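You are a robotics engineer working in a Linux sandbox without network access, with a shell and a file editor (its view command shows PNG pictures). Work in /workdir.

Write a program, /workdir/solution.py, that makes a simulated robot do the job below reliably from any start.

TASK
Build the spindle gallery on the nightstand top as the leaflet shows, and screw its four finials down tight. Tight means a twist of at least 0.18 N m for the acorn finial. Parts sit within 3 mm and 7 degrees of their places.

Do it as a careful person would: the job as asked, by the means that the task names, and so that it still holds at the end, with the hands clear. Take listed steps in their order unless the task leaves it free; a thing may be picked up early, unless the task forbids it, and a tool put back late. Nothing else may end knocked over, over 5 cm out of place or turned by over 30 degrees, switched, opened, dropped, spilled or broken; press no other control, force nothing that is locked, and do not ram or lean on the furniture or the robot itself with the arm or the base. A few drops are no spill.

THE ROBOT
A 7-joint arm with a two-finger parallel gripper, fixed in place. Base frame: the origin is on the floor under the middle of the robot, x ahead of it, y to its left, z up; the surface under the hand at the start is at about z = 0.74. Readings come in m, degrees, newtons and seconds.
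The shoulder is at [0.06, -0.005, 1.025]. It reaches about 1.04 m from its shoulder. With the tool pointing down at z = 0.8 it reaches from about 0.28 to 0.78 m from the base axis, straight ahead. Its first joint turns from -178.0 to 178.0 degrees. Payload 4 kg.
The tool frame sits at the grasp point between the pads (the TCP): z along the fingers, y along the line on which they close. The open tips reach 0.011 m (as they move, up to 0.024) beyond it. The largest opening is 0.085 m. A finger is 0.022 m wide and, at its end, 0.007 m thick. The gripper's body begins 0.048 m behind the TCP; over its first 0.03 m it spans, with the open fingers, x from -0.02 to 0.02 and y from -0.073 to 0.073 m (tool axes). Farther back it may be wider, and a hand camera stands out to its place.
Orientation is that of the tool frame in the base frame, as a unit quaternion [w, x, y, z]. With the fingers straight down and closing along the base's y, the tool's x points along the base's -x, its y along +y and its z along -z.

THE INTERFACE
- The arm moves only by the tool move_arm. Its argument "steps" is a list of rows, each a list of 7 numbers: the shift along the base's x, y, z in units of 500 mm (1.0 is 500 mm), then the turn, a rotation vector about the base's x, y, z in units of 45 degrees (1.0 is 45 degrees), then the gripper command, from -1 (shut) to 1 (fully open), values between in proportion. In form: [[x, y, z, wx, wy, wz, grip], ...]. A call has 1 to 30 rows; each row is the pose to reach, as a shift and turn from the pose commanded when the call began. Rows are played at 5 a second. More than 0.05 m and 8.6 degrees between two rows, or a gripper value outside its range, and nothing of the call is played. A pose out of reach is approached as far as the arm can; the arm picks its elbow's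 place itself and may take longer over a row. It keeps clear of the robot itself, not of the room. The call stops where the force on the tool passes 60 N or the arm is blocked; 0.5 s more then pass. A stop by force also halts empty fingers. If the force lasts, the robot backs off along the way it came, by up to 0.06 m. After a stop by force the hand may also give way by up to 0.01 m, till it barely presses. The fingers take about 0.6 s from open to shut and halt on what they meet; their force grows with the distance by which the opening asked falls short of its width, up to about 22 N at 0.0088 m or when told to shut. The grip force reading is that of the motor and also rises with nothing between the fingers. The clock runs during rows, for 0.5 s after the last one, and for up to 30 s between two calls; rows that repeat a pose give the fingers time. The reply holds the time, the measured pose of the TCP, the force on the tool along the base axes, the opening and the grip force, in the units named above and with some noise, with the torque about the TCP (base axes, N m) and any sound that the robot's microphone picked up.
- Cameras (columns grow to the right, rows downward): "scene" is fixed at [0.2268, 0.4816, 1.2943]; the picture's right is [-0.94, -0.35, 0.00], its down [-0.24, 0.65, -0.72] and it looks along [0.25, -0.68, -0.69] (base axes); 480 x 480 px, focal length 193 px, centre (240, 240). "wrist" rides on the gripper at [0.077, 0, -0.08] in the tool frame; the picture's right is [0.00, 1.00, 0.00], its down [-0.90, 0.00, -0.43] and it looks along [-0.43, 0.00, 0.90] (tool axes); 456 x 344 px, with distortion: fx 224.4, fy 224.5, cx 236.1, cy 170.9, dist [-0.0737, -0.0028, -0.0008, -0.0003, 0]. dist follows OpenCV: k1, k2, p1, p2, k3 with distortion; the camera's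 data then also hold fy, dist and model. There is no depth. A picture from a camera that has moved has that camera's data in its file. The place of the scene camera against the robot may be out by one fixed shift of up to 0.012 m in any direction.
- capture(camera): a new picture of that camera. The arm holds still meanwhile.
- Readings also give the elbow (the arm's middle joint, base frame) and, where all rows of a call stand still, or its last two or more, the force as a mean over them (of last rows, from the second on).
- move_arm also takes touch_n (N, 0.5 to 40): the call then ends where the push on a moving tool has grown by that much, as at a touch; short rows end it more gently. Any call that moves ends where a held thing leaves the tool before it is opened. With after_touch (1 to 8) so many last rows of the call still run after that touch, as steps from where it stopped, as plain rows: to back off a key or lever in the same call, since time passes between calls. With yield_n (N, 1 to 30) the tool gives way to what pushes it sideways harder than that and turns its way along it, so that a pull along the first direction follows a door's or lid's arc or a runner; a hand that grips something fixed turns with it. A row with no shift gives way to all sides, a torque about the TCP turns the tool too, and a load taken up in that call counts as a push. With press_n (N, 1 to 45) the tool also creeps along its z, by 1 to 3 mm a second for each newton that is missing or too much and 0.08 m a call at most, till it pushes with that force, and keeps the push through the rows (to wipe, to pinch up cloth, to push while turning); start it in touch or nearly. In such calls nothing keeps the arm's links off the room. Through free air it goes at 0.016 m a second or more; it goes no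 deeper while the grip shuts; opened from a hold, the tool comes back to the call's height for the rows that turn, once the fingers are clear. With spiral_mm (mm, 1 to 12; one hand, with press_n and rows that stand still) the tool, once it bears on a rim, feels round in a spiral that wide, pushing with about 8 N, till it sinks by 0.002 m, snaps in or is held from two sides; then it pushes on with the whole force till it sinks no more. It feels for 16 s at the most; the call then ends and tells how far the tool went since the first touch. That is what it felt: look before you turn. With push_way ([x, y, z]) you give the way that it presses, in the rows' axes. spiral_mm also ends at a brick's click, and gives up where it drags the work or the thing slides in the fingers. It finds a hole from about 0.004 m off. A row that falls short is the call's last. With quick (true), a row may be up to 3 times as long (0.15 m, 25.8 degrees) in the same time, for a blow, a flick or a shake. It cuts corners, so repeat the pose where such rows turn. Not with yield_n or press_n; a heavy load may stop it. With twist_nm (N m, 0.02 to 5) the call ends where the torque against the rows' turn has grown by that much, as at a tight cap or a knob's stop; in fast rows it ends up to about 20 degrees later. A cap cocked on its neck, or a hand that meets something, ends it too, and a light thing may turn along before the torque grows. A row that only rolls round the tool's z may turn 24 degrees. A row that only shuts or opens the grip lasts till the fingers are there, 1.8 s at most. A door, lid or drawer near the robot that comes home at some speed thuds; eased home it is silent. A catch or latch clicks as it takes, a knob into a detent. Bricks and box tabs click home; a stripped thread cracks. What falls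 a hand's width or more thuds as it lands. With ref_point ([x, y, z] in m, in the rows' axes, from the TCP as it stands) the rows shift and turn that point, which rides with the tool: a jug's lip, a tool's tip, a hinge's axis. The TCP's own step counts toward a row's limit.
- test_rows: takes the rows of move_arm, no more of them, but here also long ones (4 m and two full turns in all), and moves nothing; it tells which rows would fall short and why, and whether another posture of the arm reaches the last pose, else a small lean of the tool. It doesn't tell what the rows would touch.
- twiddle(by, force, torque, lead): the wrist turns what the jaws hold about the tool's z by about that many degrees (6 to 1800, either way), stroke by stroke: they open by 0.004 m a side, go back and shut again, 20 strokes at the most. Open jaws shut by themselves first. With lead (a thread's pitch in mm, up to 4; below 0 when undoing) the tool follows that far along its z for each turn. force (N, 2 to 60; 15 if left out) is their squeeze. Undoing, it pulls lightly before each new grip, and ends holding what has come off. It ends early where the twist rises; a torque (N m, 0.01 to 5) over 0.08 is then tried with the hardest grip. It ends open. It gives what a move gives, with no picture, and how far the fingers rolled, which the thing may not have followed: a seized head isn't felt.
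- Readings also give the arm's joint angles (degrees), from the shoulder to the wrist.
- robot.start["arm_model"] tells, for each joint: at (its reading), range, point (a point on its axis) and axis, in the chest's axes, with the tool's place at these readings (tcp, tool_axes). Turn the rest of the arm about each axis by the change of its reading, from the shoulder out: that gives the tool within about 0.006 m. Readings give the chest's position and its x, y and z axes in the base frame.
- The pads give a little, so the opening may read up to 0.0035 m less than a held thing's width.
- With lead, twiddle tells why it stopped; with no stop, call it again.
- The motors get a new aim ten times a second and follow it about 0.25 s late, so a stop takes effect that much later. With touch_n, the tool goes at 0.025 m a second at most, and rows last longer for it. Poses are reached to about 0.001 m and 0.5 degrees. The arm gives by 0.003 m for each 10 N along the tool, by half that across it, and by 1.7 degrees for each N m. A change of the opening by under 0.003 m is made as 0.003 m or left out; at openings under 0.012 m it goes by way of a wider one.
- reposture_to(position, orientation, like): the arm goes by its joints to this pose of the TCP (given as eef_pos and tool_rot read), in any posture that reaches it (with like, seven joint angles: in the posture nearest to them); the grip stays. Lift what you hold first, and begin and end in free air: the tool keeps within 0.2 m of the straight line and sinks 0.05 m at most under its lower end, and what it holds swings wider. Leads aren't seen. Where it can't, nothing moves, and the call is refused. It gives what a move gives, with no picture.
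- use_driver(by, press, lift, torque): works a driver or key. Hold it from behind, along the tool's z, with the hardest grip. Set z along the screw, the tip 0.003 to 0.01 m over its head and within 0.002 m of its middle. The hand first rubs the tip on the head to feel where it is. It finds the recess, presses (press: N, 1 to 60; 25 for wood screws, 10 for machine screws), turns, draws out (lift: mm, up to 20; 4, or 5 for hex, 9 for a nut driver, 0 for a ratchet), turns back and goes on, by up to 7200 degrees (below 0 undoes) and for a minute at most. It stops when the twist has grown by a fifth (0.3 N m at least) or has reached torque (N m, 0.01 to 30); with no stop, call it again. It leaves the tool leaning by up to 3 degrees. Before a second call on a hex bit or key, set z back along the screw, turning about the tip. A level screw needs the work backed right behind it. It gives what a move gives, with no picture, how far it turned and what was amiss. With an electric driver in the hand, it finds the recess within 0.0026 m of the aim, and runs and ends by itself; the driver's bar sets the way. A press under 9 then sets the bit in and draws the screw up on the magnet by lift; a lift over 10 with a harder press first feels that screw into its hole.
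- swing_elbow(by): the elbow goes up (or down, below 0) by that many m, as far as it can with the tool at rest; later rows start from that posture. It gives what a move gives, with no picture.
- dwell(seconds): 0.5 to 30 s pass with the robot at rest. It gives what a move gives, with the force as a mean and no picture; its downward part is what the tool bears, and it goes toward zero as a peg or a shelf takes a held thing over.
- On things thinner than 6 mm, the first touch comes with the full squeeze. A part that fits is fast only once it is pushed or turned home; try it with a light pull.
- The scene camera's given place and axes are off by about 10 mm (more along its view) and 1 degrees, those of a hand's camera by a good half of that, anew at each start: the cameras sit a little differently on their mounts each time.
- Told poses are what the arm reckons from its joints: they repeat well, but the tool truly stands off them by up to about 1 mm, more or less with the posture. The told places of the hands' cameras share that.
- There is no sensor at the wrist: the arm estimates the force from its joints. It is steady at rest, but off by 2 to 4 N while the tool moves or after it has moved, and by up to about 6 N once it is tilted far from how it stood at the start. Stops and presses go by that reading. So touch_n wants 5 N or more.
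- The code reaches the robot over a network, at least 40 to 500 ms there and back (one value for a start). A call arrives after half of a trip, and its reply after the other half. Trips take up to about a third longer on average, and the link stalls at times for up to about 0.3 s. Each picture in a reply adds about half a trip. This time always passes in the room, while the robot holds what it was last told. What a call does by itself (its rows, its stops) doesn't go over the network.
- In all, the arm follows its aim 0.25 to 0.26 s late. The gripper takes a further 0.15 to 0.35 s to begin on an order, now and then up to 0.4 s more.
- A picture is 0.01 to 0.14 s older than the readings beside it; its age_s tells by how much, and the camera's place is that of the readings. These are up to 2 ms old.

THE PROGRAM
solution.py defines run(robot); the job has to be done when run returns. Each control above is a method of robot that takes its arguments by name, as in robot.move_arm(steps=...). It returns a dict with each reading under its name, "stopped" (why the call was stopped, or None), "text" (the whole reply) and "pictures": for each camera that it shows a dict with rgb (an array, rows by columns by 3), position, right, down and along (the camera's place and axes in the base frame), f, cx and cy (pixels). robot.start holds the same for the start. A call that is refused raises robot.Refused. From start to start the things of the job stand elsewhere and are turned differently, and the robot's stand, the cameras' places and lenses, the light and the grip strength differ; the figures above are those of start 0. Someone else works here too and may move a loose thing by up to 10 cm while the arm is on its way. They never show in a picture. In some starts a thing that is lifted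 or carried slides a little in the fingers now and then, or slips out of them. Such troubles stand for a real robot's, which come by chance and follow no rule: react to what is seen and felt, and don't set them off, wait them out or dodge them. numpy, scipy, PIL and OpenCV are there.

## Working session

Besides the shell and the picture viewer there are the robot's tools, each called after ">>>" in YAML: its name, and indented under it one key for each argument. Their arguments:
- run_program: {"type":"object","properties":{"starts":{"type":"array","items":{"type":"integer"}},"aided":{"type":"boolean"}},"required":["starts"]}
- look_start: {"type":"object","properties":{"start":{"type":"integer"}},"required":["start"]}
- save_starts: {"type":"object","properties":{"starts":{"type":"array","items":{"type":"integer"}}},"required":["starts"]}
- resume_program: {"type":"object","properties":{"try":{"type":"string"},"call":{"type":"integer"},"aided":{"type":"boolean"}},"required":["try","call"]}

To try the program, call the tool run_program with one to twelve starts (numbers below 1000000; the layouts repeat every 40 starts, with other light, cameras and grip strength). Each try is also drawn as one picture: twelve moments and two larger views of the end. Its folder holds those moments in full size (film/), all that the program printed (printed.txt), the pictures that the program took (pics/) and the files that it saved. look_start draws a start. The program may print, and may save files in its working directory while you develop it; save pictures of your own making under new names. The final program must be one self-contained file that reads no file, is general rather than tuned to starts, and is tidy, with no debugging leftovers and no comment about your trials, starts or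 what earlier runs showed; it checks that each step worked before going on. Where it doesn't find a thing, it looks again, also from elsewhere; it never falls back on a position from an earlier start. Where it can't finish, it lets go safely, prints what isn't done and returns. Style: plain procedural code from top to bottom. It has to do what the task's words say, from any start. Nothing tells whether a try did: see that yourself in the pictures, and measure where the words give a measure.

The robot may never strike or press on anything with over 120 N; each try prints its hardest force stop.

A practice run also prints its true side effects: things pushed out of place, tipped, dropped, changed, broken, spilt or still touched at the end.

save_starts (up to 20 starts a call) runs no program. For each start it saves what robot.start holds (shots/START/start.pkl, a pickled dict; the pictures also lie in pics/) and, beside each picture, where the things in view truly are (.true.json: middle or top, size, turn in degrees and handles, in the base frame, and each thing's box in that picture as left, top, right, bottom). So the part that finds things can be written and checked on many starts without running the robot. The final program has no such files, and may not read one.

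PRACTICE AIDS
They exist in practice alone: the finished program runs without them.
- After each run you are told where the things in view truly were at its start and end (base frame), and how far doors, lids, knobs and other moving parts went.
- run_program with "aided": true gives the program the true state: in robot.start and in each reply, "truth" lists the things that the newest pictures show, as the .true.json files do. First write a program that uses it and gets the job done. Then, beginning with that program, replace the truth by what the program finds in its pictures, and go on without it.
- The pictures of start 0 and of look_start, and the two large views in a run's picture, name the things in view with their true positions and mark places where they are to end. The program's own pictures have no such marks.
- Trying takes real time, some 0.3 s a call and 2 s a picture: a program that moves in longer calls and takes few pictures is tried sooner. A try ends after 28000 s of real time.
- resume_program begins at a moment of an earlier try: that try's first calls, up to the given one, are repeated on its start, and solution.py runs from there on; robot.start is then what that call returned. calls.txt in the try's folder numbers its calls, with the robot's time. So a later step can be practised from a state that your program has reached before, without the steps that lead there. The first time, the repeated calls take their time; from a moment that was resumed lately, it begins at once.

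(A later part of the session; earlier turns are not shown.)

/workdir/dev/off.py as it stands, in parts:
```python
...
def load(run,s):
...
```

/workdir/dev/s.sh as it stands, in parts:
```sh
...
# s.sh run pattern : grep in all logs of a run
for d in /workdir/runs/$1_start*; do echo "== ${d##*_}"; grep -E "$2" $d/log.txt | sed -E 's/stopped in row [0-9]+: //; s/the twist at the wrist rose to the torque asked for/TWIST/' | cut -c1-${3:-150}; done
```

```bash
cd /workdir; grep -n -B25 -A25 "row 1 steps" runs/056_start126/log.txt | cut -c1-230 | head -120
```

```text
205-[c733 p172] truth spindle [179. 603. 764.] 140.0 90
206-[c740 p172] ground [-0.32 -0.37 -0.15] stopped in row 14: TOUCH (2.1 -0.7 2.3)
207-[c745 p172] gripped spindle 0.000643 0 0 0.0773 0.0628 [-0.32 -0.27 -0.94] [  0.57  79.46   0.76 -26.61  -0.     0.  ] 1504.0
208-[c750 p172] put down spindle None [-0.04  0.09 -0.26] [  0.5   42.48   0.76 -19.62  -0.     0.  ] 0.0134 stopped in row 13: TOUCH
209-[c759 p175] inspect spindle [431.84 339.37 746.54] 106.6 0.737 lying 3
210-[c759 p175] truth spindle [432. 340. 746.] -163.0 90
211-[c766 p175] ground [ 0.83 -0.42 -0.42] stopped in row 10: TOUCH (0.4 -0.2 1.4)
212-[c771 p175] gripped spindle 0.00865 180 0 0.027 0.0129 [0.63 0.18 0.03] [   0.5    40.7     0.77 -114.1   -40.      0.  ] 1559.4
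213-[c775 p176] sight rack 1 0 [ 0.55 -0.32] -0.03
214-[c781 p176] probe [0. 0.] [-0.12 -0.23 -3.5 ] stopped in row 9: TOUCH (1.2 0.1 0.7)
215-[c784 p176] probe [0.  6.5] [ 1.38 -5.93  2.9 ] stopped in row 7: TOUCH (2.9 0.9 0.8)
216-[c787 p176] probe [0. 0.] [-0.12 -0.03 -3.8 ] stopped in row 19: TOUCH (2.3 -0.1 -1.2)
217-[c787 p176] put down spindle (-0.045 -0.045) [ 0.39 -0.33  0.7 ] [  0.59  79.62   0.8  -64.44  50.     0.  ] 0.0136 stopped in row 19: TOUCH
218-[c792 p176] straighten 0.064 0.03 [ 0.6  77.75  0.8  12.4  -0.    0.  ] [0.51 0.29 0.28] 0.0172
219-[c796 p176] straighten 0.064 0.03 [  0.6   77.75   0.8  -77.6   -0.     0.  ] [-0.09  0.09 -0.12] 0.0172
220-[c799 p177] sight rack 1 0 [-0.23  0.1 ] 0.0155
221-[c806 p177] gripped spindle 0.00943 30 0 0.027 0.0129 [-0.48  0.09 -0.32] [ 0.6  77.77  0.81 -2.62 -0.    0.  ] 1633.6
222-[c811 p179] sight top 1 0 [0.3  0.31] -0.0907
223-[c817 p179] probe [0. 0.] [ 0.31  0.59 -6.6 ] None (1.4 -0.9 5.1)
224-[c822 p179] height 0.402 stopped in row 13: TOUCH (2.3 -0.1 0.9)
225-[c823 p179] STEP spindle (0.135 -0.024) 0 1665.0
226-[c830 p182] inspect spindle [178.14 603.17 764.54] 49.5 0.487 lying 3
227-[c830 p182] truth spindle [179. 603. 764.] 140.0 90
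228-[c834 p182] ground [ 0.09  0.39 -2.66] None (-0.8 0.8 5)
229-[c836 p182] gripped spindle 0.0728 180 0 0.027 0.0129 [-0.11 -0.01 -1.21] [  0.58  80.7    0.78 -31.2   20.     0.  ] 1696.6
230:[c839 p182] TROUBLE row 1 steps farther than a row can; nothing moved Traceback (most recent call last):
231-  File "solution.py", line 1705, in build
232-    fetch(step)
233-    ~~~~~^^^^^^
234-  File "solution.py", line 1518, in fetch
235-    if part is not parts[0] and not part.stray or set_aside(part, goal) or make_room(part):
236-                                                  ~~~~~~~~~^^^^^^^^^^^^
237-  File "solution.py", line 1423, in set_aside
238-    return relocate(part, chain([] if cramped else places, islice(handy, 8), spare))
239-  File "solution.py", line 1376, in relocate
240-    put_down(place)
241-    ~~~~~~~~^^^^^^^
242-  File "solution.py", line 1341, in put_down
243-    travel(*hover(p, rot, 0.015, 0.035))
244-    ~~~~~~^^^^^^^^^^^^^^^^^^^^^^^^^^^^^^
245-  File "solution.py", line 395, in travel
246-    if play(poses + poses[-1:] * 2) or not S.reply["stopped"] and np.linalg.norm(S.pos - p) < 0.012 and glide(p, rot):
247-       ~~~~^^^^^^^^^^^^^^^^^^^^^^^^
248-  File "solution.py", line 291, in play
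249-    note(S.robot.move_arm(steps=np.array(rows).tolist(), **options))
250-         ~~~~~~~~~~~~~~~~^^^^^^^^^^^^^^^^^^^^^^^^^^^^^^^^^^^^^^^^^^
251-  File "solution.py", line 1834, in move_arm
252-    return call(**k)
253-  File "solution.py", line 1757, in call
254-    r = getattr(self.r, name)(**k); _N[0] += 1
257-           ~~~~~~~~~~~~^^
260:Refused: row 1 steps farther than a row can; nothing moved
261-
262-[c839 p182] STEP spindle (0.135 -0.024) 1 1705.5
263-[c859 p192] leaflet 0.851
264-[c859 p192] truth spindle [309. 599. 783.] -129.0 180
265-[c859 p192] truth spindle [ -89.  540. 1062.] -147.0 76
266-[c859 p192] truth spindle [ 154.  552. 1061.] -174.0 76
267-[c859 p192] truth spindle [ 378.  461. 1060.] 160.0 77
268-[c859 p192] truth spindle [ 543.  284. 1060.] 135.0 77
269-[c859 p192] truth spindle [ 619.   54. 1060.] 110.0 78
270-[c859 p192] truth spindle [ 588. -187. 1059.] 82 78
271-[c859 p192] truth spindle [ 442.  -99. 1026.] 66 99
272-[c859 p192] truth spindle [ 430.  138. 1026.] 101.0 99
273-[c859 p192] truth spindle [ 285.  324. 1026.] 136.0 99
274-[c859 p192] truth spindle [  58.  394. 1027.] 171.0 99
275-[c859 p192] survey {'post': 0, 'spindle': 0, 'long rail': 0, 'short rail': 0, 'finial': 0}
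276-[c862 p193] sight top 0 1000.0 [0. 0.] 0
277-[c862 p193] TROUBLE in put_in the nightstand top does not show where it was
278-[c862 p193] TROUBLE the nightstand top does not show where it was 
279-[c862 p193] STEP spindle (0.135 -0.024) 2 1745.8
280-[c863 p193] travel stopped None [245.76  65.65   0.33] (58.1 60.1 -37.9 19.9 -4.2 117.4 -74.8) (out of reach, approached as far as the arm can: row 16 (row 16: joint 6 at its end (1 is at the shoulder); short by 0.016 m and 7.
281-[c863 p193] unwind (58.1 60.1 -37.9 19.9 -4.2 117.4 -74.8) [  0.58  79.34   1.07 -69.73 -37.5    0.84]
282-[c865 p193] unwound (79.2 26.6 0.2 58.3 -0.2 95.3 0.4) [ 0.5  79.37  1.12  0.08 -0.18  0.15]
283-[c885 p203] leaflet 0.845
284-[c885 p203] truth spindle [309. 599. 783.] -129.0 180
285-[c885 p203] truth spindle [ -89.  540. 1059.] -153.0 79
```

```bash
cd /workdir; grep -n -B12 -A25 "row 1 steps" runs/056_start125/log.txt | cut -c1-230 | head -70
```

```text
(no output)
```

```bash
cd /workdir; sed -n 285,420p runs/056_start126/log.txt | grep -v "truth spindle \[ *-\?[0-9. -]*10[0-9][0-9]\.\]" | cut -c1-260 | head -80; grep -n "row 1" runs/056_start125/* -r --include=*.txt | head; tail -5 runs/056_start126/joints.txt; grep -n "^83[5-9]\|c83[5-9]" runs/056_start126/joints.txt runs/056_start126/calls.txt | cut -c1-400
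```

```text
[c885 p203] survey {'post': 0, 'spindle': 0, 'long rail': 0, 'short rail': 0, 'finial': 0}
[c888 p204] sight top 0 1000.0 [0. 0.] 0
[c888 p204] TROUBLE in put_in the nightstand top does not show where it was
[c888 p204] TROUBLE the nightstand top does not show where it was 
[c888 p204] STEP spindle (0.135 -0.024) 3 1798.7
[c889 p204] travel stopped None [245.23  65.61   0.95] (58.4 60.4 -38.7 19.1 -3.2 117.9 -74.9) (out of reach, approached as far as the arm can: row 16 (row 16: joint 6 at its end (1 is at the shoulder); short by 0.016 m and 7.0 degrees))
[c889 p204] unwind (58.4 60.4 -38.7 19.1 -3.2 117.9 -74.9) [  0.58  79.38   1.07 -69.51 -37.17   0.9 ]
[c891 p204] unwound (78.8 26.4 -0.6 58.6 0.1 95 0) [ 0.5  79.47  1.12 -0.02 -0.1   0.23]
[c911 p214] leaflet 0.852
[c911 p214] truth spindle [309. 599. 783.] -129.0 180
[c911 p214] survey {'post': 0, 'spindle': 0, 'long rail': 0, 'short rail': 0, 'finial': 0}
[c914 p215] sight top 0 1000.0 [0. 0.] 0
[c914 p215] TROUBLE in put_in the nightstand top does not show where it was
[c914 p215] TROUBLE the nightstand top does not show where it was 
[c914 p215] STEP spindle (0.135 -0.024) 4 1848.8
[c915 p215] travel stopped None [245.79  65.73   0.27] (58.2 60.2 -38 19.6 -4 117.6 -74.7) (out of reach, approached as far as the arm can: row 16 (row 16: joint 6 at its end (1 is at the shoulder); short by 0.016 m and 7.0 degrees))
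[c915 p215] unwind (58.2 60.2 -38 19.6 -4 117.6 -74.7) [  0.58  79.34   1.07 -69.41 -37.38   1.06]
[c917 p215] unwound (78.7 26.4 -1.2 58.7 0.7 95 -0.4) [ 0.5  79.42  1.12 -0.22  0.02 -0.16]
[c937 p225] leaflet 0.844
[c937 p225] truth spindle [309. 599. 783.] -129.0 180
[c937 p225] survey {'post': 0, 'spindle': 0, 'long rail': 0, 'short rail': 0, 'finial': 0}
[c940 p226] sight top 0 1000.0 [0. 0.] 0
[c940 p226] TROUBLE in put_in the nightstand top does not show where it was
[c940 p226] TROUBLE the nightstand top does not show where it was 
[c940 p226] STEP spindle (0.135 -0.024) 5 1901.3
[c941 p226] travel stopped None [246.2   66.06   0.88] (58.2 60 -36.8 19.8 -5 117.4 -74.7) (out of reach, approached as far as the arm can: row 16 (row 16: joint 6 at its end (1 is at the shoulder); short by 0.017 m and 8.0 degrees))
[c941 p226] unwind (58.2 60 -36.8 19.8 -5 117.4 -74.7) [  0.58  79.29   1.07 -69.73 -37.27   1.05]
[c943 p226] unwound (78.4 26.3 -1.4 58.8 0.7 94.8 -0.2) [ 0.5  79.37  1.12  0.08  0.09 -0.07]
[c963 p236] leaflet 0.846
[c963 p236] truth spindle [309. 599. 783.] -129.0 180
[c963 p236] survey {'post': 0, 'spindle': 0, 'long rail': 0, 'short rail': 0, 'finial': 0}
[c966 p237] sight top 0 1000.0 [0. 0.] 0
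[c966 p237] TROUBLE in put_in the nightstand top does not show where it was
[c966 p237] TROUBLE the nightstand top does not show where it was 
[c966 p237] STEP spindle (0.135 -0.024) 6 1951.9
[c967 p237] travel stopped None [244.58  65.22  -0.75] (57.6 60.2 -41.3 20.7 -1.3 116.9 -75.3) (out of reach, approached as far as the arm can: row 16 (row 16: joint 6 at its end (1 is at the shoulder); short by 0.015 m and 7.0 degrees))
[c967 p237] unwind (57.6 60.2 -41.3 20.7 -1.3 116.9 -75.3) [  0.58  79.44   1.07 -69.52 -37.27   1.05]
[c969 p237] unwound (79.4 26.5 0.4 58.3 -0.3 95.3 0.2) [ 0.5  79.5   1.12 -0.38 -0.18  0.15]
[c989 p247] leaflet 0.846
[c989 p247] truth spindle [309. 599. 783.] -129.0 180
[c989 p247] survey {'post': 0, 'spindle': 0, 'long rail': 0, 'short rail': 0, 'finial': 0}
[c992 p248] sight top 0 1000.0 [0. 0.] 0
[c992 p248] TROUBLE in put_in the nightstand top does not show where it was
[c992 p248] TROUBLE the nightstand top does not show where it was 
[c992 p248] STEP spindle (0.135 -0.024) 7 2005.9
[c993 p248] travel stopped None [252.33  67.13  -0.94] (55.9 62.1 -47.6 19.3 2.2 117.2 -78.5) (out of reach, approached as far as the arm can: row 15 (row 15: joint 6 at its end (1 is at the shoulder); short by 0.007 m and 4.0 degrees))
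[c993 p248] unwind (55.9 62.1 -47.6 19.3 2.2 117.2 -78.5) [  0.58  78.72   1.07 -71.89 -39.43   0.38]
[c995 p248] unwound (77.9 26.4 -1.3 58.5 0.6 95.1 -0.3) [ 0.5  78.83  1.12 -0.12  0.02 -0.16]
[c1015 p258] leaflet 0.844
[c1015 p258] truth spindle [309. 599. 783.] -129.0 180
[c1015 p258] survey {'post': 0, 'spindle': 0, 'long rail': 0, 'short rail': 0, 'finial': 0}
[c1018 p259] sight top 0 1000.0 [0. 0.] 0
[c1018 p259] TROUBLE in put_in the nightstand top does not show where it was
[c1018 p259] TROUBLE the nightstand top does not show where it was 
[c1018 p259] STEP spindle (0.135 -0.024) 8 2056.6
[c1019 p259] travel stopped None [247.45  66.1    1.59] (58.5 60.1 -35.9 19.1 -5.5 118.0 -74.4) (out of reach, approached as far as the arm can: row 16 (row 16: joint 6 at its end (1 is at the shoulder); short by 0.017 m and 8.0 degrees))
[c1019 p259] unwind (58.5 60.1 -35.9 19.1 -5.5 118.0 -74.4) [  0.58  79.16   1.07 -69.62 -37.13   1.03]
[c1021 p259] unwound (78.9 26.6 0 58.3 -0.1 95.3 0) [ 0.5  79.24  1.12 -0.27 -0.18  0.15]
[c1032 p264] STOP stopped in row 5: the held thing left the tool
[c1032 p264] SOUND (heard: thud, thud, thud)
[c1032 p264] LOST spindle [ 574.36  -78.75 1070.16] 0 2085.2
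[c1032 p264] TROUBLE a spindle slipped out of the fingers 
[c1032 p264] STEP spindle (0.135 -0.024) 9 2085.2
[c1033 p264] SOUND (heard: thud)
[c1053 p274] leaflet 0.844
[c1053 p274] truth spindle [309. 599. 783.] -129.0 180
[c1053 p274] survey {'post': 0, 'spindle': 1, 'long rail': 0, 'short rail': 0, 'finial': 0}
[c1073 p284] leaflet 0.849
[c1087 p290] truth spindle [309. 599. 783.] -129.0 180
[c1087 p290] survey {'post': 0, 'spindle': 1, 'long rail': 0, 'short rail': 0, 'finial': 0}
[c1107 p300] leaflet 0.815
[c1121 p306] truth spindle [309. 599. 783.] -129.0 180
[c1121 p306] survey {'post': 0, 'spindle': 1, 'long rail': 0, 'short rail': 0, 'finial': 0}
[c1121 p306] TROUBLE no spindle is to be found 
[c1121 p306] STOPPED Traceback (most recent call last):
  File "solution.py", line 1732, in run
runs/056_start125/log.txt:34:[c95 p33] put down post None [ 0.45  0.08 -0.17] [ 0.64 14.27  0.79  3.51 -0.    0.  ] 0.0314 stopped in row 13: TOUCH
runs/056_start125/log.txt:41:[c116 p36] seated [ 0.27 -0.16  0.  ] stopped in row 13: TOUCH (-0.1 -0.2 -0.2)
runs/056_start125/log.txt:42:[c121 p36] height 0.971 stopped in row 14: TOUCH (0.3 -0.8 0.7)
runs/056_start125/log.txt:62:[c180 p52] put down post None [-0.41 -0.26  0.03] [ 0.63 22.31  0.78  4.36 -0.    0.  ] 0.0318 stopped in row 13: TOUCH
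runs/056_start125/log.txt:69:[c201 p55] seated [-0.03 -0.22 -0.07] stopped in row 16: TOUCH (0.7 1.2 0.6)
runs/056_start125/log.txt:70:[c206 p55] height 0.711 stopped in row 13: TOUCH (0.3 -0.4 0.9)
runs/056_start125/log.txt:107:[c277 p81] put down post None [ 0.07  0.42 -0.05] [  0.62  22.6    0.78 -42.6   35.     0.  ] 0.0367 stopped in row 13: TOUCH
runs/056_start125/log.txt:114:[c298 p84] seated [ 0.41 -0.24  0.09] stopped in row 13: TOUCH (1 0.2 1.2)
runs/056_start125/log.txt:115:[c303 p84] height 0.883 stopped in row 14: TOUCH (1.8 -0.1 0.4)
runs/056_start125/log.txt:125:[c334 p90] seated [ 0.16 -0.56 -0.59] stopped in row 14: TOUCH (0.5 0.1 2.3)
(1115 move_arm (75.1 59.2 -5.8 46 0 76 -79.1) (0.158 0.348 1.24) (0.18 0.647 0.851))
(1117 move_arm (75.8 60.7 -18.5 30.7 19.2 93.6 39.1) (0.156 0.353 1.23) (0.191 0.645 0.925))
(1118 move_arm (73 60.9 -22.7 45.6 25 78.2 68.5) (0.173 0.349 1.23) (0.194 0.644 0.851))
(1120 move_arm (72.7 51.1 -12.8 65.5 11.6 59.5 -6.9) (0.162 0.31 1.29) (0.182 0.621 0.848))
(1122 move_arm (64.7 13.4 -17.8 87.4 4 79.7 -3.7) (0.106 0.0839 1.43) (0.138 0.393 1.07))runs/056_start126/calls.txt:835:835 1695.2 s move_arm
runs/056_start126/calls.txt:836:836 1696.6 s move_arm
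runs/056_start126/calls.txt:837:837 1698.0 s move_arm
runs/056_start126/calls.txt:838:838 1699.6 s move_arm
runs/056_start126/calls.txt:839:839 1705.5 s move_arm
```

```bash
cd /workdir; cat src/38_plan*; cat dev/wrap.py | head -120
```

```text
# ---------------------------------------------------------------- choosing grips

TURNS = sorted(range(-150, 181, 30), key=abs)


def standing_grips(part, steepest):
    """The ways to hold a part from above, best first: the part in the tool frame, and the roll with which the hand takes it.

    An overturned rail is held by its uppermost part, so that it can be tipped.
    """
    kind, rail = part.kind, part.kind in BOXES
    part = leaning(part, 0.0) if rail else part
    heights = cloud(part)[:, 2]
    origin = relative(part, np.r_[middle(part)[:2], heights.min()], spun(yaw_of(part)))
    least = 0.0025 if upright(part) else np.ptp(heights) - 0.0085
    alongs = {"long rail": (0.06, 0.072, 0.085, 0.1), "short rail": (0.0, 0.015, 0.03, 0.045)}.get(kind, (0.0,))
    pitches = [pitch for pitch in (0, 8, -8, 15, -15, 25, -25, 35, 45, 55) if abs(pitch) <= steepest]
    for pitch, roll, along, yaw in product(pitches, (0, 6, -6, 12, -12) if rail else (0,), alongs, (0, 180) if rail else (0,)):
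        rot = orientation(yaw, pitch)
        p = along * unit(yaw) + GRIP_HEIGHTS[kind] * UP - 0.01 * rot[:, 2]
        tips = p[2] + 0.024 * rot[2, 2] - 0.011 * abs(rot[2, 0]) - 0.026 * abs(math.sin(math.radians(roll))) * upright(part)
        yield relative(origin, p + max(least - tips, 0.0) * UP, rot), roll


def lying_grips(kind):
    """The ways to hold a lying part: by its sides, where a leaning hand can also stand it up, or else by its ends."""
    origin = lying(kind, np.zeros(2), 0.0, -S.bench)
    spacing, count = {"finial": (0.0, 0), "post": (0.01, 2), "spindle": (0.007, 4)}[kind]
    alongs = sorted(spacing * np.arange(count, -count - 1, -1), key=abs)
    by_sides = product((0, -40, 55, -30, 20, -20, 35, -10), alongs, (0, 180))
    by_ends = product((90, 85, 95), (0, 15, -15, 30, -30, 40), (0, 0.007, -0.007), (1, -1))
    if kind == "finial":
        by_ends = product((25, 155, 90, 70, 110, 45, 135), (0, 15, 30, -20, 50, -45), (0,), (1, -1))
    choices = [(yaw, pitch, along * unit(0)) for pitch, along, yaw in by_sides]
    choices += [(sign * yaw, pitch, side * unit(90)) for yaw, pitch, side, sign in by_ends]
    for yaw, pitch, tip in choices:
        rot = orientation(yaw, pitch)
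        reach = finger_reach(girth(relative(origin, tip, rot)))
        yield relative(origin, tip + (0.001 + 0.011 * abs(rot[2, 0])) * UP - reach * rot[:, 2], rot), 0


def tool_for(held, goal, spin=0.0, roll=0.0):
    """The tool's pose that brings what it holds onto a goal, spun about the plumb line."""
    rot = spun(spin) @ goal.rot @ held.rot.T
    p = middle(goal) - rot @ middle(held)
    rolled = Rotation.from_rotvec(roll * goal.rot[:, 0], degrees=True).as_matrix() @ rot
    return p + 0.01 * (rot[:, 2] - rolled[:, 2]), rolled


def on_edge(rot):
    """Whether the hand is rolled so far that one finger is under what it holds."""
    return bool(abs(rot[2, 1]) > 0.5)


def best_way(held, goal, rise, points, roll=0.0, facing=None):
    """How the hand best comes down to a goal from so high above, with its camera toward facing if it can; or None."""
    spins = (0, 180) if goal.kind in BOXES or lies(goal) else range(0, 360, 10)
    if goal.kind == "short rail" or goal.kind == "long rail" and goal.stray or goal.kind == "finial" and lies(goal):
        spins = (0,)
    floor = cloud(goal)[:, 2].min() if goal.stray else S.bench
    points = points[(flat(points - goal.pos) < 0.3) & (points[:, 2] > floor + 0.001)]
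    ways = []
    for spin in spins:
        p, rot = tool_for(held, goal, spin, roll)
        tips = p[2] + finger_reach(girth(held)) * rot[2, 2] - 0.011 * abs(rot[2, 0])
        if tips > floor and reachable(p, rot) and reachable(p + rise * UP, rot) and lowest(p, rot) > floor + 0.01:
            turn = polar(p, rot)[3] if facing is None else wrap(heading(rot[:, 0]) - facing)
            near = points[flat(points - p) < 0.14 + 0.3 * flat(rot[:, 2])]
            path = [p] + [p + 0.02 * UP] * bool(rot[2, 2] > -0.99) + [p - 0.02 * unit(heading(rot[:, 2]))] * on_edge(rot)
            for slack in (0.007, 0.0045, 0.0025):
                width = girth(held) + 2 * slack
                free = min(room(point, rot, width, near) for point in path)
                worth = min(free, slack + 0.001) - 0.003 * (turn / 180) ** 2
                ways.append(SimpleNamespace(worth=worth, free=free, spin=spin, roll=roll, width=width))
                if free > slack:
                    break
    return max(ways, key=lambda way: way.worth, default=None)


def obstacles(but=None):
    return np.vstack([skin(part) for part in known(but)])


def may_lean(part):
    """Whether a lying part is so close to something that one end may rest on it."""
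    points = obstacles(part)
    points = (points[points[:, 2] > cloud(part)[:, 2].min() + 0.004] - middle(part)) @ part.rot
    return ((np.abs(points[:, 1]) < 0.01) & (np.abs(points[:, 2]) < MIDDLES[part.kind] + 0.008)).any()


def choose_grip(part, goal, steepest=70):
    """A grip that suits both where a part is and its goal, with the way to take it; or None."""
    points = obstacles(part)
    best, most = None, S.margin
    for held, roll in lying_grips(part.kind) if lies(part) else standing_grips(part, steepest):
        pick = tool_for(held, goal)[1][2, 2] < -0.3 and best_way(held, part, 0.04, points, roll)
        put = pick and pick.free > most and best_way(held, goal, ENTRIES[part.kind] + 0.012, points)
        if put and min(pick.free, put.free) > most:
            best, most = (held, pick), min(pick.free, put.free) + 0.001
            if most > 0.0045:
                break
    return best


def free_places(part, posture, turns=(0,), spacing=8):
    """Clear places for a part, on the bench and within easy reach: the roomy ones first, and of those the nearest."""
    clear = S.surface.copy()
    for other in known(part):
        clear &= ~footprint(other, 0.03 if other.kind == "leaflet" else 0.0)
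    space = cv2.distanceTransform(np.pad(clear[1:-1, 1:-1], 1).astype(np.uint8), cv2.DIST_L2, 3) * CELL
    for least, most in ((0.04, 1.0), (0.02, 0.04)):
        cells = grid()[::spacing, ::spacing][space[::spacing, ::spacing] > least + 0.015]
        cells = cells[(radius(cells) > 0.33) & (radius(cells) < 0.64) & (flat(cells - part.pos) > 0.04 * (not part.stray))]
        for xy, turn in product(cells[np.argsort(flat(cells - part.pos))], turns):
            place = posture(part.kind, xy, yaw_of(part) + turn)
            cols, rows = np.clip(cells_of(skin(place)).astype(int), 0, 600).T
            if least < space[rows, cols].min() <= most:
                yield place


def side_views(rail):
    """The poses from which the wrist camera sees a rail's side."""
    points = obstacles(rail)
    views = ((0.23, -12, -4.5), (0.2, 40, 25.5), (0.28, -6, -4.5), (0.26, 30, 28), (0.26, -22, -4.5), (0.29, 42, 25.5))
    for skew, (distance, pitch, above), side in product((0, 20, -20, 35, -35), views, (90, -90)):
        p, rot = view_pose(rail.pos, distance, yaw_of(rail) + side + skew, pitch, above)
        if reachable(p, rot) and room(p, rot, FULL_OPEN, points) > 0.02:
            yield p, rot


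def stands(part, goal):
    """Places where a part can stand upright, and from which it can be taken to its goal."""
    if part.kind == "spindle":
        places = [racked(hole) for hole in RACK_HOLES if all(other.hole != hole for other in S.loose)]
    else:
        places = free_places(part, thing, (0, 30, -30, 60, -60, 90) if part.kind in BOXES else (0,), 20 if lies(part) else 8)
    places = (place for place in places if part.kind != "short rail" or any(side_views(place)))
    return (place for place in islice(places, 30) if choose_grip(place, goal, STEEPEST[part.kind]))


import pickle, time, traceback
np.set_printoptions(precision=2, suppress=True, linewidth=220)
_LINES, _PICS, _N, _JOINTS = [], [], [0], []
def _fmt(a):
    if isinstance(a, (float, np.floating)): return '%.3g' % a if abs(a) < 100 else '%.1f' % a
    if isinstance(a, (list, tuple)): return '(' + ' '.join(_fmt(b) for b in a) + ')'
    return str(a).split('; the commanded')[0].replace('the force on the tool changed by as much as was asked','TOUCH')
def log(*a):
    _LINES.append('[c%d p%d] ' % (_N[0], len(_PICS) - 1) + ' '.join(_fmt(b) for b in a))
class _Robot:
    def __init__(self, robot): self.r = robot; self.start = robot.start; self.Refused = robot.Refused
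    def __getattr__(self, name):
        def call(**k):
            r = getattr(self.r, name)(**k); _N[0] += 1
            if name == 'capture':
                raw = dict(r['pictures'][k['camera']]); ok, raw['png'] = cv2.imencode('.png', raw.pop('rgb'))
                import copy
                _PICS.append(dict(raw=raw, truth=r.get('truth'), opening=S.reply['opening'], call=_N[0], state=copy.deepcopy({n: v for n, v in vars(S).items() if n not in ('robot', 'reply', 'surface', 'clutter')}), surface=getattr(S, 'surface', None), clutter=S.clutter))
            elif r.get('stopped') and 'touch_n' not in k and name != 'twiddle': log('STOP', r['stopped'])
            if 'joint angles' in r: _JOINTS.append((_N[0], name, r['joint angles'], r.get('elbow'), r['eef_pos']))
            extra = [l for l in r.get('text', '').split('\n') if 'sound' in l or 'hear' in l or 'thud' in l or 'crack' in l or 'click' in l]
            if extra: log('SOUND', extra)
            return r
        return call
def resume_state(run, index):
    global find_top, survey
    first = survey
    def find_top():
        global survey
        e = pickle.load(open('/workdir/runs/%s/pics.pkl' % run, 'rb'))[index]
        keep = {n: getattr(S, n) for n in ('pos', 'rot', 'aim', 'aim_rot')}
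        vars(S).update(e['state']); vars(S).update(keep); S.surface = e['surface']; S.clutter = e.get('clutter', S.clutter); S.bias = np.zeros(3)
        S.built = [q if hasattr(q, 'xy') else STEPS[n] for n, q in enumerate(S.built)]
        if 'after_resume' in globals(): after_resume()
        look()
        def survey():
            global survey
            survey = first
_run = run
def run(robot):
    t0 = time.process_time()
    try:
        _run(_Robot(robot))
    except Exception:
        log(traceback.format_exc()); print(traceback.format_exc()[-600:])
    log('END', S.reply['clock'], 'cpu', time.process_time() - t0)
    open('log.txt', 'w').write('\n'.join(_LINES) + '\n')
    open('joints.txt', 'w').write('\n'.join(_fmt(j) for j in _JOINTS))
    pickle.dump(_PICS, open('pics.pkl', 'wb'))
    print(len(S.built), 'built;', sum('TROUBLE' in l for l in _LINES), 'troubles;', _LINES[-1])
```

```bash
cd /workdir; grep -E "^\(83[6-9] |^\(84[01] " runs/056_start126/joints.txt; grep -c "row 1 steps" runs/056_start*/printed.txt; grep -nE "INJECT|LOST|TROUBLE|inspect|put down|drag|STEP (long|short|finial)|seated|height|SOUND|STOP" runs/056_start134/log.txt | sed -E 's/stopped in row [0-9]+: //' | cut -c1-170 | awk '/STEP long/{f=1} f' | head -130
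```

```text
(836 move_arm (72.2 48.4 -23.5 95 56.1 35.4 -82.5) (0.161 0.296 1.31) (0.155 0.576 0.783))
(837 move_arm (71.6 47.3 -24.6 94.7 54.8 36.8 -81) (0.163 0.29 1.31) (0.155 0.575 0.795))
(838 move_arm (68.7 42 -29.4 92 48.3 44.1 -73.5) (0.167 0.258 1.34) (0.155 0.576 0.859))
(839 move_arm (108.2 73.8 41.1 28.9 11.3 107.0 69.7) (-0.0601 0.387 1.14) (0.166 0.588 0.924))
(840 move_arm (82.8 8.3 -21.8 104.6 -2.8 32.9 2.7) (0.0731 0.0571 1.44) (-0.0777 0.501 1.07))
runs/056_start123/printed.txt:0
runs/056_start124/printed.txt:0
runs/056_start125/printed.txt:0
runs/056_start126/printed.txt:1
runs/056_start127/printed.txt:0
runs/056_start128/printed.txt:0
runs/056_start129/printed.txt:0
runs/056_start130/printed.txt:0
runs/056_start131/printed.txt:0
runs/056_start132/printed.txt:0
runs/056_start133/printed.txt:0
runs/056_start134/printed.txt:0
154:[c530 p87] STEP long rail (0 0.072) 0 1182.5
158:[c548 p90] height 1.04 TOUCH (-0.4 -1.5 -0.1)
161:[c560 p90] height 0.84 TOUCH (0.1 -1.9 -0.1)
164:[c572 p90] height 0.84 TOUCH (1.5 -1.2 0)
167:[c584 p90] height 0.74 TOUCH (0.1 -0.9 -0.8)
170:[c596 p90] height 1.04 TOUCH (0.6 -1 1)
173:[c608 p90] height 1.04 TOUCH (0.6 -1.2 0.5)
176:[c620 p90] height 0.74 TOUCH (0.4 -1.4 0.9)
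179:[c632 p90] height 0.84 TOUCH (0.1 -1.4 -0.3)
182:[c644 p90] height 0.84 TOUCH (-1.1 -0.6 0.6)
186:[c660 p92] INJECT long rail 13
187:[c660 p92] LOST long rail [339.56 307.45 829.25] 0 1548.9
188:[c660 p92] TROUBLE a long rail slipped out of the fingers 
189:[c660 p92] STEP long rail (0 0.072) 1 1548.9
195:[c687 p105] inspect long rail [352.32 249.19 748.04] 103.2 0.838  3
199:[c697 p106] STOP the held thing left the tool
200:[c697 p106] LOST long rail [510.57  -4.44 924.18] 0 1651.5
201:[c697 p106] TROUBLE a long rail slipped out of the fingers 
202:[c697 p106] STEP long rail (0 0.072) 2 1651.5
209:[c725 p119] inspect long rail [520.22   4.29 748.04] 164.8 0.823  3
213:[c736 p120] put down long rail None [ 0.81 -0.55 -0.4 ] [  0.69 -25.63   0.77 -19.38  -0.     0.  ] 0.107 TOUCH
219:[c758 p124] height 1.18 TOUCH (-0.6 -0.6 0.3)
222:[c770 p124] height 1.28 TOUCH (1 -2.8 0.7)
225:[c782 p124] height 0.975 TOUCH (0.5 -2.1 -0.4)
228:[c794 p124] height 0.875 TOUCH (-1 -2.3 0.8)
231:[c806 p124] height 1.18 TOUCH (-0.4 -3.1 0)
234:[c818 p124] height 1.28 TOUCH (-0.9 -2.2 0.5)
237:[c830 p124] height 1.08 TOUCH (-0.9 -1.5 -0.5)
240:[c842 p124] height 1.18 TOUCH (-1.1 -1.7 -0.3)
243:[c854 p124] height 1.18 TOUCH (-0.4 -2.5 0.2)
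250:[c880 p127] seated [ 0.39 -0.24 -0.1 ] None (-2 -2.6 9.4)
251:[c885 p127] height 1.38 TOUCH (-0.6 -2.2 0.9)
252:[c889 p127] height 0.975 TOUCH (-0.8 -0.4 0.9)
253:[c890 p127] STEP short rail (-0.135 0) 0 2192.8
259:[c906 p130] INJECT short rail 14
260:[c906 p130] LOST short rail [527.98 169.03 925.04] 0 2225.2
261:[c906 p130] TROUBLE in put_in a short rail slipped out of the fingers
262:[c906 p130] TROUBLE a short rail slipped out of the fingers 
263:[c906 p130] STEP short rail (-0.135 0) 1 2225.2
270:[c933 p143] inspect short rail [520.72 140.79 766.04] 174.8 0.654  3
274:[c944 p144] put down short rail None [ 0.71 -0.44 11.5 ] [ 0.54 -1.51  0.77 -3.7  -0.    0.  ] 0.0234 TOUCH
282:[c969 p149] height 0.9 TOUCH (-1.2 -1.6 0.3)
285:[c981 p149] height 0.7 TOUCH (-0.2 -0.3 0.8)
288:[c993 p149] height -8 None (0.8 -1 -0.7)
291:[c1005 p149] height 0.8 TOUCH (0.4 -2.2 -1.1)
292:[c1006 p149] TROUBLE a spindle no longer stands in its hole 
300:[c1034 p162] inspect spindle [538.52 -36.71 746.54] 157.5 0.755 lying 3
304:[c1049 p162] put down spindle None [ 0.16  0.21 -0.14] [ 0.37 -5.24  0.76 77.76 -0.    0.  ] 0.0152 TOUCH
305:[c1059 p165] inspect spindle [428.82 -29.01 746.54] 159.4 0.784 lying 3
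309:[c1070 p165] TROUBLE the grip missed a spindle 
317:[c1099 p178] inspect spindle [422.32 -20.91 746.54] 149.3 0.783 lying 3
321:[c1109 p178] TROUBLE the grip missed a spindle 
334:[c1170 p207] inspect spindle [601.02 294.79 855.54] 102.7 0.208  3
335:[c1170 p207] TROUBLE a spindle is not where it seemed to be 
348:[c1231 p236] inspect spindle [419.82 -20.01 746.54] 151.1 0.785 lying 3
356:[c1251 p237] put down spindle (-0.045 -0.045) [ 1.19 -0.13  1.79] [  0.54  54.08   0.8  -64.26  60.     0.  ] 0.0159 TOUCH
365:[c1289 p242] height 1.01 TOUCH (0.6 -1.1 -0.5)
366:[c1290 p242] STEP short rail (-0.135 0) 2 3169.3
372:[c1310 p246] height 1.07 TOUCH (-1 -0.7 0.5)
375:[c1322 p246] height 1.07 TOUCH (-0.7 -1.6 1.1)
378:[c1334 p246] height 0.867 TOUCH (-0.7 -2.1 0.1)
381:[c1346 p246] height 1.07 TOUCH (0.6 -0.3 1.8)
388:[c1367 p249] seated [-0.24  0.5   4.03] TOUCH (0.4 0.4 -0.8)
389:[c1370 p249] seated [-0.14  0.6   4.13] TOUCH (-1 -0.5 -0.3)
390:[c1373 p249] seated [-0.54  0.5   3.93] TOUCH (0.2 -0.1 -1.1)
391:[c1376 p249] seated [0.26 0.2  3.83] TOUCH (0.9 0.7 -0.3)
392:[c1382 p249] height 2.6 TOUCH (-1.2 -1.5 2)
393:[c1386 p249] height 3.7 TOUCH (-0.7 -3.3 0)
395:[c1393 p249] TROUBLE a short rail does not go down to its seat 
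396:[c1393 p249] STEP short rail (-0.135 0) 3 3434.8
405:[c1416 p259] put down short rail None [ 0.18 -0.07  1.44] [  0.4   -7.79   0.77 142.79  -0.     0.  ] 0.0298 TOUCH
411:[c1439 p263] height 1.1 TOUCH (1 -1.8 -0.2)
414:[c1451 p263] height 1 TOUCH (0.7 -1.2 -0.6)
417:[c1463 p263] height 0.9 TOUCH (0 -0.4 0.2)
420:[c1475 p263] height 1.1 TOUCH (-0.7 -1.9 -1)
427:[c1497 p266] seated [0.06 0.49 1.97] TOUCH (-1 -2.3 0.8)
428:[c1500 p266] seated [0.26 0.59 1.77] TOUCH (-0.3 -2.6 -0.1)
429:[c1505 p266] height 2.6 TOUCH (-1.2 -4.3 1.1)
430:[c1509 p266] height 3.7 TOUCH (-0.3 -1.7 2)
432:[c1516 p266] TROUBLE a short rail does not go down to its seat 
433:[c1516 p266] STEP short rail (-0.135 0) 4 3745.9
442:[c1539 p276] put down short rail None [0.14 0.13 2.31] [  0.4   -7.79   0.77 142.79  -0.     0.  ] 0.0304 TOUCH
448:[c1562 p280] height 0.905 TOUCH (-0.2 0.7 0.8)
451:[c1574 p280] height 1.1 TOUCH (-0.1 -2.1 0.7)
454:[c1586 p280] height 1 TOUCH (-0.2 -1.1 -0.4)
457:[c1598 p280] height 0.605 TOUCH (-0.7 -0.8 0.7)
464:[c1618 p283] seated [0.22 1.17 3.17] TOUCH (-1.7 -1.8 2.3)
465:[c1621 p283] seated [0.22 0.67 3.37] TOUCH (-1.9 -1.1 0.9)
466:[c1624 p283] seated [0.02 1.07 2.97] TOUCH (-1.1 -0.7 0.4)
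467:[c1627 p283] seated [-0.08  0.07  2.87] TOUCH (-0.2 2.7 0.2)
468:[c1633 p283] height 2.58 TOUCH (-1.7 -2.3 2.8)
469:[c1637 p283] height 3.68 TOUCH (-0.5 -2.1 2.1)
471:[c1646 p283] TROUBLE a short rail does not go down to its seat 
472:[c1646 p283] STEP short rail (-0.135 0) 5 4072.5
481:[c1669 p293] put down short rail None [0.22 0.13 3.61] [  0.4   -7.81   0.77 142.81  -0.     0.  ] 0.0304 TOUCH
487:[c1692 p297] height 0.815 TOUCH (-0.3 -1.6 1.2)
490:[c1704 p297] height 0.815 TOUCH (0 -2.6 -0.8)
493:[c1716 p297] height 0.815 TOUCH (-0.7 -1.7 -0.1)
496:[c1728 p297] height 0.815 TOUCH (-0.9 -2.4 0.4)
503:[c1750 p300] seated [0.16 0.84 1.81] TOUCH (-1 -2.2 0.4)
504:[c1753 p300] seated [0.16 0.74 1.81] TOUCH (-1.1 -1 -0.7)
505:[c1756 p300] seated [-0.34  0.64  1.71] TOUCH (-0.8 -1.3 0.1)
506:[c1761 p300] height 2.83 TOUCH (-1.1 -3.1 1.1)
507:[c1765 p300] height 3.63 TOUCH (-1.1 -2 0.5)
509:[c1777 p300] TROUBLE a short rail does not go down to its seat 
510:[c1777 p300] STEP short rail (-0.135 0) 6 4395.7
519:[c1800 p310] put down short rail None [ 0.06 -0.32  3.25] [  0.4   -7.72   0.77 142.72  -0.     0.  ] 0.0306 TOUCH
525:[c1823 p314] height 0.811 TOUCH (-1.2 -1.7 0.8)
528:[c1835 p314] height 1.01 TOUCH (-0.5 -0.9 0.2)
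531:[c1847 p314] height 0.811 TOUCH (-0.2 -2.6 0.8)
534:[c1859 p314] height 0.811 TOUCH (-0.8 -1.8 -1.2)
541:[c1882 p317] seated [0.08 0.64 1.6 ] TOUCH (-0.8 -2.6 0.9)
542:[c1887 p317] height 2.8 TOUCH (-0.1 -2.1 3.2)
543:[c1891 p317] height 3.7 TOUCH (-2.2 -1.9 0.2)
545:[c1901 p317] TROUBLE a short rail does not go down to its seat 
546:[c1901 p317] STEP short rail (-0.135 0) 7 4707.4
556:[c1924 p327] put down short rail None [-0.17  0.27  4.96] [  0.4   -7.8    0.77 142.8   -0.     0.  ] 0.0303 TOUCH
562:[c1947 p331] height 0.58 TOUCH (-1.5 -1.4 0)
565:[c1959 p331] height 0.58 TOUCH (-0.2 -1.5 0.6)
568:[c1971 p331] height 0.48 TOUCH (-0.5 0.2 -0.2)
571:[c1983 p331] height 0.88 TOUCH (-2 -1.5 0.9)
574:[c1995 p332] TROUBLE the grip missed a short rail 
575:[c1995 p332] STEP short rail (-0.135 0) 8 4952.0
590:[c2040 p346] seated [-0.02  0.52  1.45] None (-1 -3.6 12.9)
591:[c2045 p346] height 2.69 TOUCH (-1.3 -3.5 2.6)
592:[c2049 p346] height 3.59 TOUCH (-0.9 -3 1.1)
594:[c2062 p346] TROUBLE a short rail does not go down to its seat 
595:[c2062 p346] STEP short rail (-0.135 0) 9 5095.1
612:[c2085 p356] put down short rail None [0.83 0.09 8.63] [ 0.48 -1.7   0.77  1.7  -0.    0.  ] 0.0217 TOUCH
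618:[c2106 p360] height 0.642 TOUCH (-0.2 -2.2 0.5)
```

```bash
cd /workdir; ls runs/056_start134 runs/056_start134/film | head -30; python3 - <<'E'
import pickle,numpy as np
P=pickle.load(open('/workdir/runs/056_start134/pics.pkl','rb'))
last=None
for i,e in enumerate(P):
    t=e['truth'] or []
    for x in t:
        if 'long' in x.get('name','') or 'back' in x.get('name',''):
            s=str(x)
            if s!=last and i>120: print(i,e['call'],s[:200])
            last=s
E
```

```text
runs/056_start134:
calls.txt
film
film.png
joints.txt
log.txt
pics
pics.pkl
printed.txt
solution.py

runs/056_start134/film:
00_0s.png
01_111s.png
02_232s.png
03_564s.png
04_958s.png
05_1317s.png
06_1815s.png
07_2479s.png
08_3216s.png
09_3956s.png
10_4619s.png
11_5336s.png
121 740 {'name': 'long rail', 'centre': [0.635, -0.254, 0.748], 'size': [0.292, 0.022, 0.016], 'yaw': -45.0, 'tilt': 0, 'foot_top_z': [0.74, 0.756]}
127 873 {'name': 'long rail', 'centre': [0.574, 0.238, 0.873], 'size': [0.292, 0.022, 0.016], 'yaw': 97.0, 'tilt': 0, 'foot_top_z': [0.864, 0.881]}
128 892 {'name': 'long rail', 'centre': [0.597, 0.226, 0.816], 'size': [0.292, 0.022, 0.016], 'yaw': 98.0, 'tilt': 0, 'foot_top_z': [0.808, 0.824]}
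145 948 {'name': 'long rail', 'centre': [0.607, 0.228, 0.821], 'size': [0.292, 0.022, 0.016], 'yaw': 102.0, 'tilt': 8, 'foot_top_z': [0.811, 0.832]}
247 1349 {'name': 'long rail', 'centre': [0.608, 0.228, 0.821], 'size': [0.292, 0.022, 0.016], 'yaw': 103.0, 'tilt': 8, 'foot_top_z': [0.81, 0.832]}
250 1395 {'name': 'long rail', 'centre': [0.605, 0.226, 0.822], 'size': [0.292, 0.022, 0.016], 'yaw': 101.0, 'tilt': 8, 'foot_top_z': [0.811, 0.832]}
264 1478 {'name': 'long rail', 'centre': [0.606, 0.227, 0.822], 'size': [0.292, 0.022, 0.016], 'yaw': 101.0, 'tilt': 8, 'foot_top_z': [0.811, 0.832]}
267 1518 {'name': 'long rail', 'centre': [0.605, 0.226, 0.822], 'size': [0.292, 0.022, 0.016], 'yaw': 101.0, 'tilt': 8, 'foot_top_z': [0.811, 0.832]}
281 1601 {'name': 'long rail', 'centre': [0.606, 0.226, 0.822], 'size': [0.292, 0.022, 0.016], 'yaw': 101.0, 'tilt': 8, 'foot_top_z': [0.811, 0.832]}
284 1648 {'name': 'long rail', 'centre': [0.605, 0.226, 0.822], 'size': [0.292, 0.022, 0.016], 'yaw': 101.0, 'tilt': 8, 'foot_top_z': [0.811, 0.832]}
298 1731 {'name': 'long rail', 'centre': [0.606, 0.226, 0.822], 'size': [0.292, 0.022, 0.016], 'yaw': 101.0, 'tilt': 8, 'foot_top_z': [0.811, 0.832]}
301 1779 {'name': 'long rail', 'centre': [0.605, 0.225, 0.822], 'size': [0.292, 0.022, 0.016], 'yaw': 101.0, 'tilt': 8, 'foot_top_z': [0.812, 0.832]}
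315 1862 {'name': 'long rail', 'centre': [0.606, 0.225, 0.822], 'size': [0.292, 0.022, 0.016], 'yaw': 101.0, 'tilt': 8, 'foot_top_z': [0.811, 0.832]}
318 1903 {'name': 'long rail', 'centre': [0.605, 0.226, 0.822], 'size': [0.292, 0.022, 0.016], 'yaw': 101.0, 'tilt': 8, 'foot_top_z': [0.811, 0.832]}
332 1986 {'name': 'long rail', 'centre': [0.606, 0.226, 0.822], 'size': [0.292, 0.022, 0.016], 'yaw': 101.0, 'tilt': 8, 'foot_top_z': [0.811, 0.832]}
347 2064 {'name': 'long rail', 'centre': [0.605, 0.225, 0.822], 'size': [0.292, 0.022, 0.016], 'yaw': 101.0, 'tilt': 8, 'foot_top_z': [0.811, 0.832]}
361 2145 {'name': 'long rail', 'centre': [0.606, 0.225, 0.822], 'size': [0.292, 0.022, 0.016], 'yaw': 101.0, 'tilt': 8, 'foot_top_z': [0.811, 0.832]}
```

```bash
cd /workdir; for s in 124 127; do echo == $s; grep -nE "INJECT|LOST|TROUBLE|truth|inspect|put down|drag|SOUND|STOP|blocked|ground|pull" runs/056_start$s/log.txt | sed -E 's/stopped in row [0-9]+: //' | cut -c1-190 | tail -42; done
```

```text
== 124
227:[c944 p295] truth spindle [-148.  799.    7.] -167.0 90
230:[c978 p311] truth spindle [410. 413. 783.] 97 180
231:[c978 p311] truth spindle [-148.  799.    7.] -167.0 90
234:[c1012 p327] truth spindle [410. 413. 783.] 97 180
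235:[c1012 p327] truth spindle [-148.  799.    7.] -167.0 90
237:[c1012 p327] TROUBLE no spindle is to be found 
240:[c1032 p337] truth spindle [410. 413. 783.] 97 180
241:[c1032 p337] truth spindle [-148.  799.    7.] -167.0 90
244:[c1066 p353] truth spindle [410. 413. 783.] 97 180
245:[c1066 p353] truth spindle [-148.  799.    7.] -167.0 90
248:[c1100 p369] truth spindle [410. 413. 783.] 97 180
249:[c1100 p369] truth spindle [-148.  799.    7.] -167.0 90
251:[c1100 p369] TROUBLE no spindle is to be found 
254:[c1120 p379] truth spindle [410. 413. 783.] 97 180
255:[c1120 p379] truth spindle [-148.  799.    7.] -167.0 90
258:[c1154 p395] truth spindle [410. 413. 783.] 97 180
259:[c1154 p395] truth spindle [-148.  799.    7.] -167.0 90
262:[c1188 p411] truth spindle [410. 413. 783.] 97 180
263:[c1188 p411] truth spindle [-148.  799.    7.] -167.0 90
265:[c1188 p411] TROUBLE no spindle is to be found 
268:[c1208 p421] truth spindle [410. 413. 783.] 97 180
269:[c1208 p421] truth spindle [-148.  799.    7.] -167.0 90
272:[c1242 p437] truth spindle [410. 413. 783.] 97 180
273:[c1242 p437] truth spindle [-148.  799.    7.] -167.0 90
276:[c1276 p453] truth spindle [410. 413. 783.] 97 180
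277:[c1276 p453] truth spindle [-148.  799.    7.] -167.0 90
279:[c1276 p453] TROUBLE no spindle is to be found 
282:[c1296 p463] truth spindle [410. 413. 783.] 97 180
283:[c1296 p463] truth spindle [-148.  799.    7.] -167.0 90
286:[c1330 p479] truth spindle [410. 413. 783.] 97 180
287:[c1330 p479] truth spindle [-148.  799.    7.] -167.0 90
290:[c1364 p495] truth spindle [410. 413. 783.] 97 180
291:[c1364 p495] truth spindle [-148.  799.    7.] -167.0 90
293:[c1364 p495] TROUBLE no spindle is to be found 
296:[c1384 p505] truth spindle [410. 413. 783.] 97 180
297:[c1384 p505] truth spindle [-148.  799.    7.] -167.0 90
300:[c1418 p521] truth spindle [410. 413. 783.] 97 180
301:[c1418 p521] truth spindle [-148.  799.    7.] -167.0 90
304:[c1452 p537] truth spindle [410. 413. 783.] 97 180
305:[c1452 p537] truth spindle [-148.  799.    7.] -167.0 90
307:[c1452 p537] TROUBLE no spindle is to be found 
308:[c1452 p537] STOPPED Traceback (most recent call last):
== 127
367:[c1561 p481] truth long rail [ 37. 316.   8.] -166.0 0
370:[c1595 p497] truth long rail [ 37. 316.   8.] -166.0 0
371:[c1595 p497] truth spindle [442.  19. 783.] 137.0 180
374:[c1629 p513] truth long rail [ 37. 316.   8.] -166.0 0
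375:[c1629 p513] truth spindle [442.  19. 783.] 137.0 180
377:[c1629 p513] TROUBLE no long rail is to be found 
380:[c1649 p523] truth spindle [442.  19. 783.] 137.0 180
381:[c1649 p523] truth long rail [ 37. 316.   8.] -166.0 0
384:[c1683 p539] truth long rail [ 37. 316.   8.] -166.0 0
385:[c1683 p539] truth spindle [442.  19. 783.] 137.0 180
388:[c1717 p555] truth long rail [ 37. 316.   8.] -166.0 0
389:[c1717 p555] truth spindle [442.  19. 783.] 137.0 180
391:[c1717 p555] TROUBLE no long rail is to be found 
394:[c1737 p565] truth spindle [442.  19. 783.] 137.0 180
395:[c1737 p565] truth long rail [ 37. 316.   8.] -166.0 0
398:[c1771 p581] truth long rail [ 37. 316.   8.] -166.0 0
399:[c1771 p581] truth spindle [442.  19. 783.] 137.0 180
402:[c1805 p597] truth long rail [ 37. 316.   8.] -166.0 0
403:[c1805 p597] truth spindle [442.  19. 783.] 137.0 180
405:[c1805 p597] TROUBLE no long rail is to be found 
408:[c1825 p607] truth spindle [442.  19. 783.] 137.0 180
409:[c1825 p607] truth long rail [ 37. 316.   8.] -166.0 0
412:[c1859 p623] truth long rail [ 37. 316.   8.] -166.0 0
413:[c1859 p623] truth spindle [442.  19. 783.] 137.0 180
416:[c1893 p639] truth long rail [ 37. 316.   8.] -166.0 0
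417:[c1893 p639] truth spindle [442.  19. 783.] 137.0 180
419:[c1893 p639] TROUBLE no long rail is to be found 
422:[c1913 p649] truth spindle [442.  19. 783.] 137.0 180
423:[c1913 p649] truth long rail [ 37. 316.   8.] -166.0 0
426:[c1947 p665] truth long rail [ 37. 316.   8.] -166.0 0
427:[c1947 p665] truth spindle [442.  19. 783.] 137.0 180
430:[c1981 p681] truth long rail [ 37. 316.   8.] -166.0 0
431:[c1981 p681] truth spindle [442.  19. 783.] 137.0 180
433:[c1981 p681] TROUBLE no long rail is to be found 
436:[c2001 p691] truth spindle [442.  19. 783.] 137.0 180
437:[c2001 p691] truth long rail [ 37. 316.   8.] -166.0 0
440:[c2035 p707] truth long rail [ 37. 316.   8.] -166.0 0
441:[c2035 p707] truth spindle [442.  19. 783.] 137.0 180
444:[c2069 p723] truth long rail [ 37. 316.   8.] -166.0 0
445:[c2069 p723] truth spindle [442.  19. 783.] 137.0 180
447:[c2069 p723] TROUBLE no long rail is to be found 
448:[c2069 p723] STOPPED Traceback (most recent call last):
```

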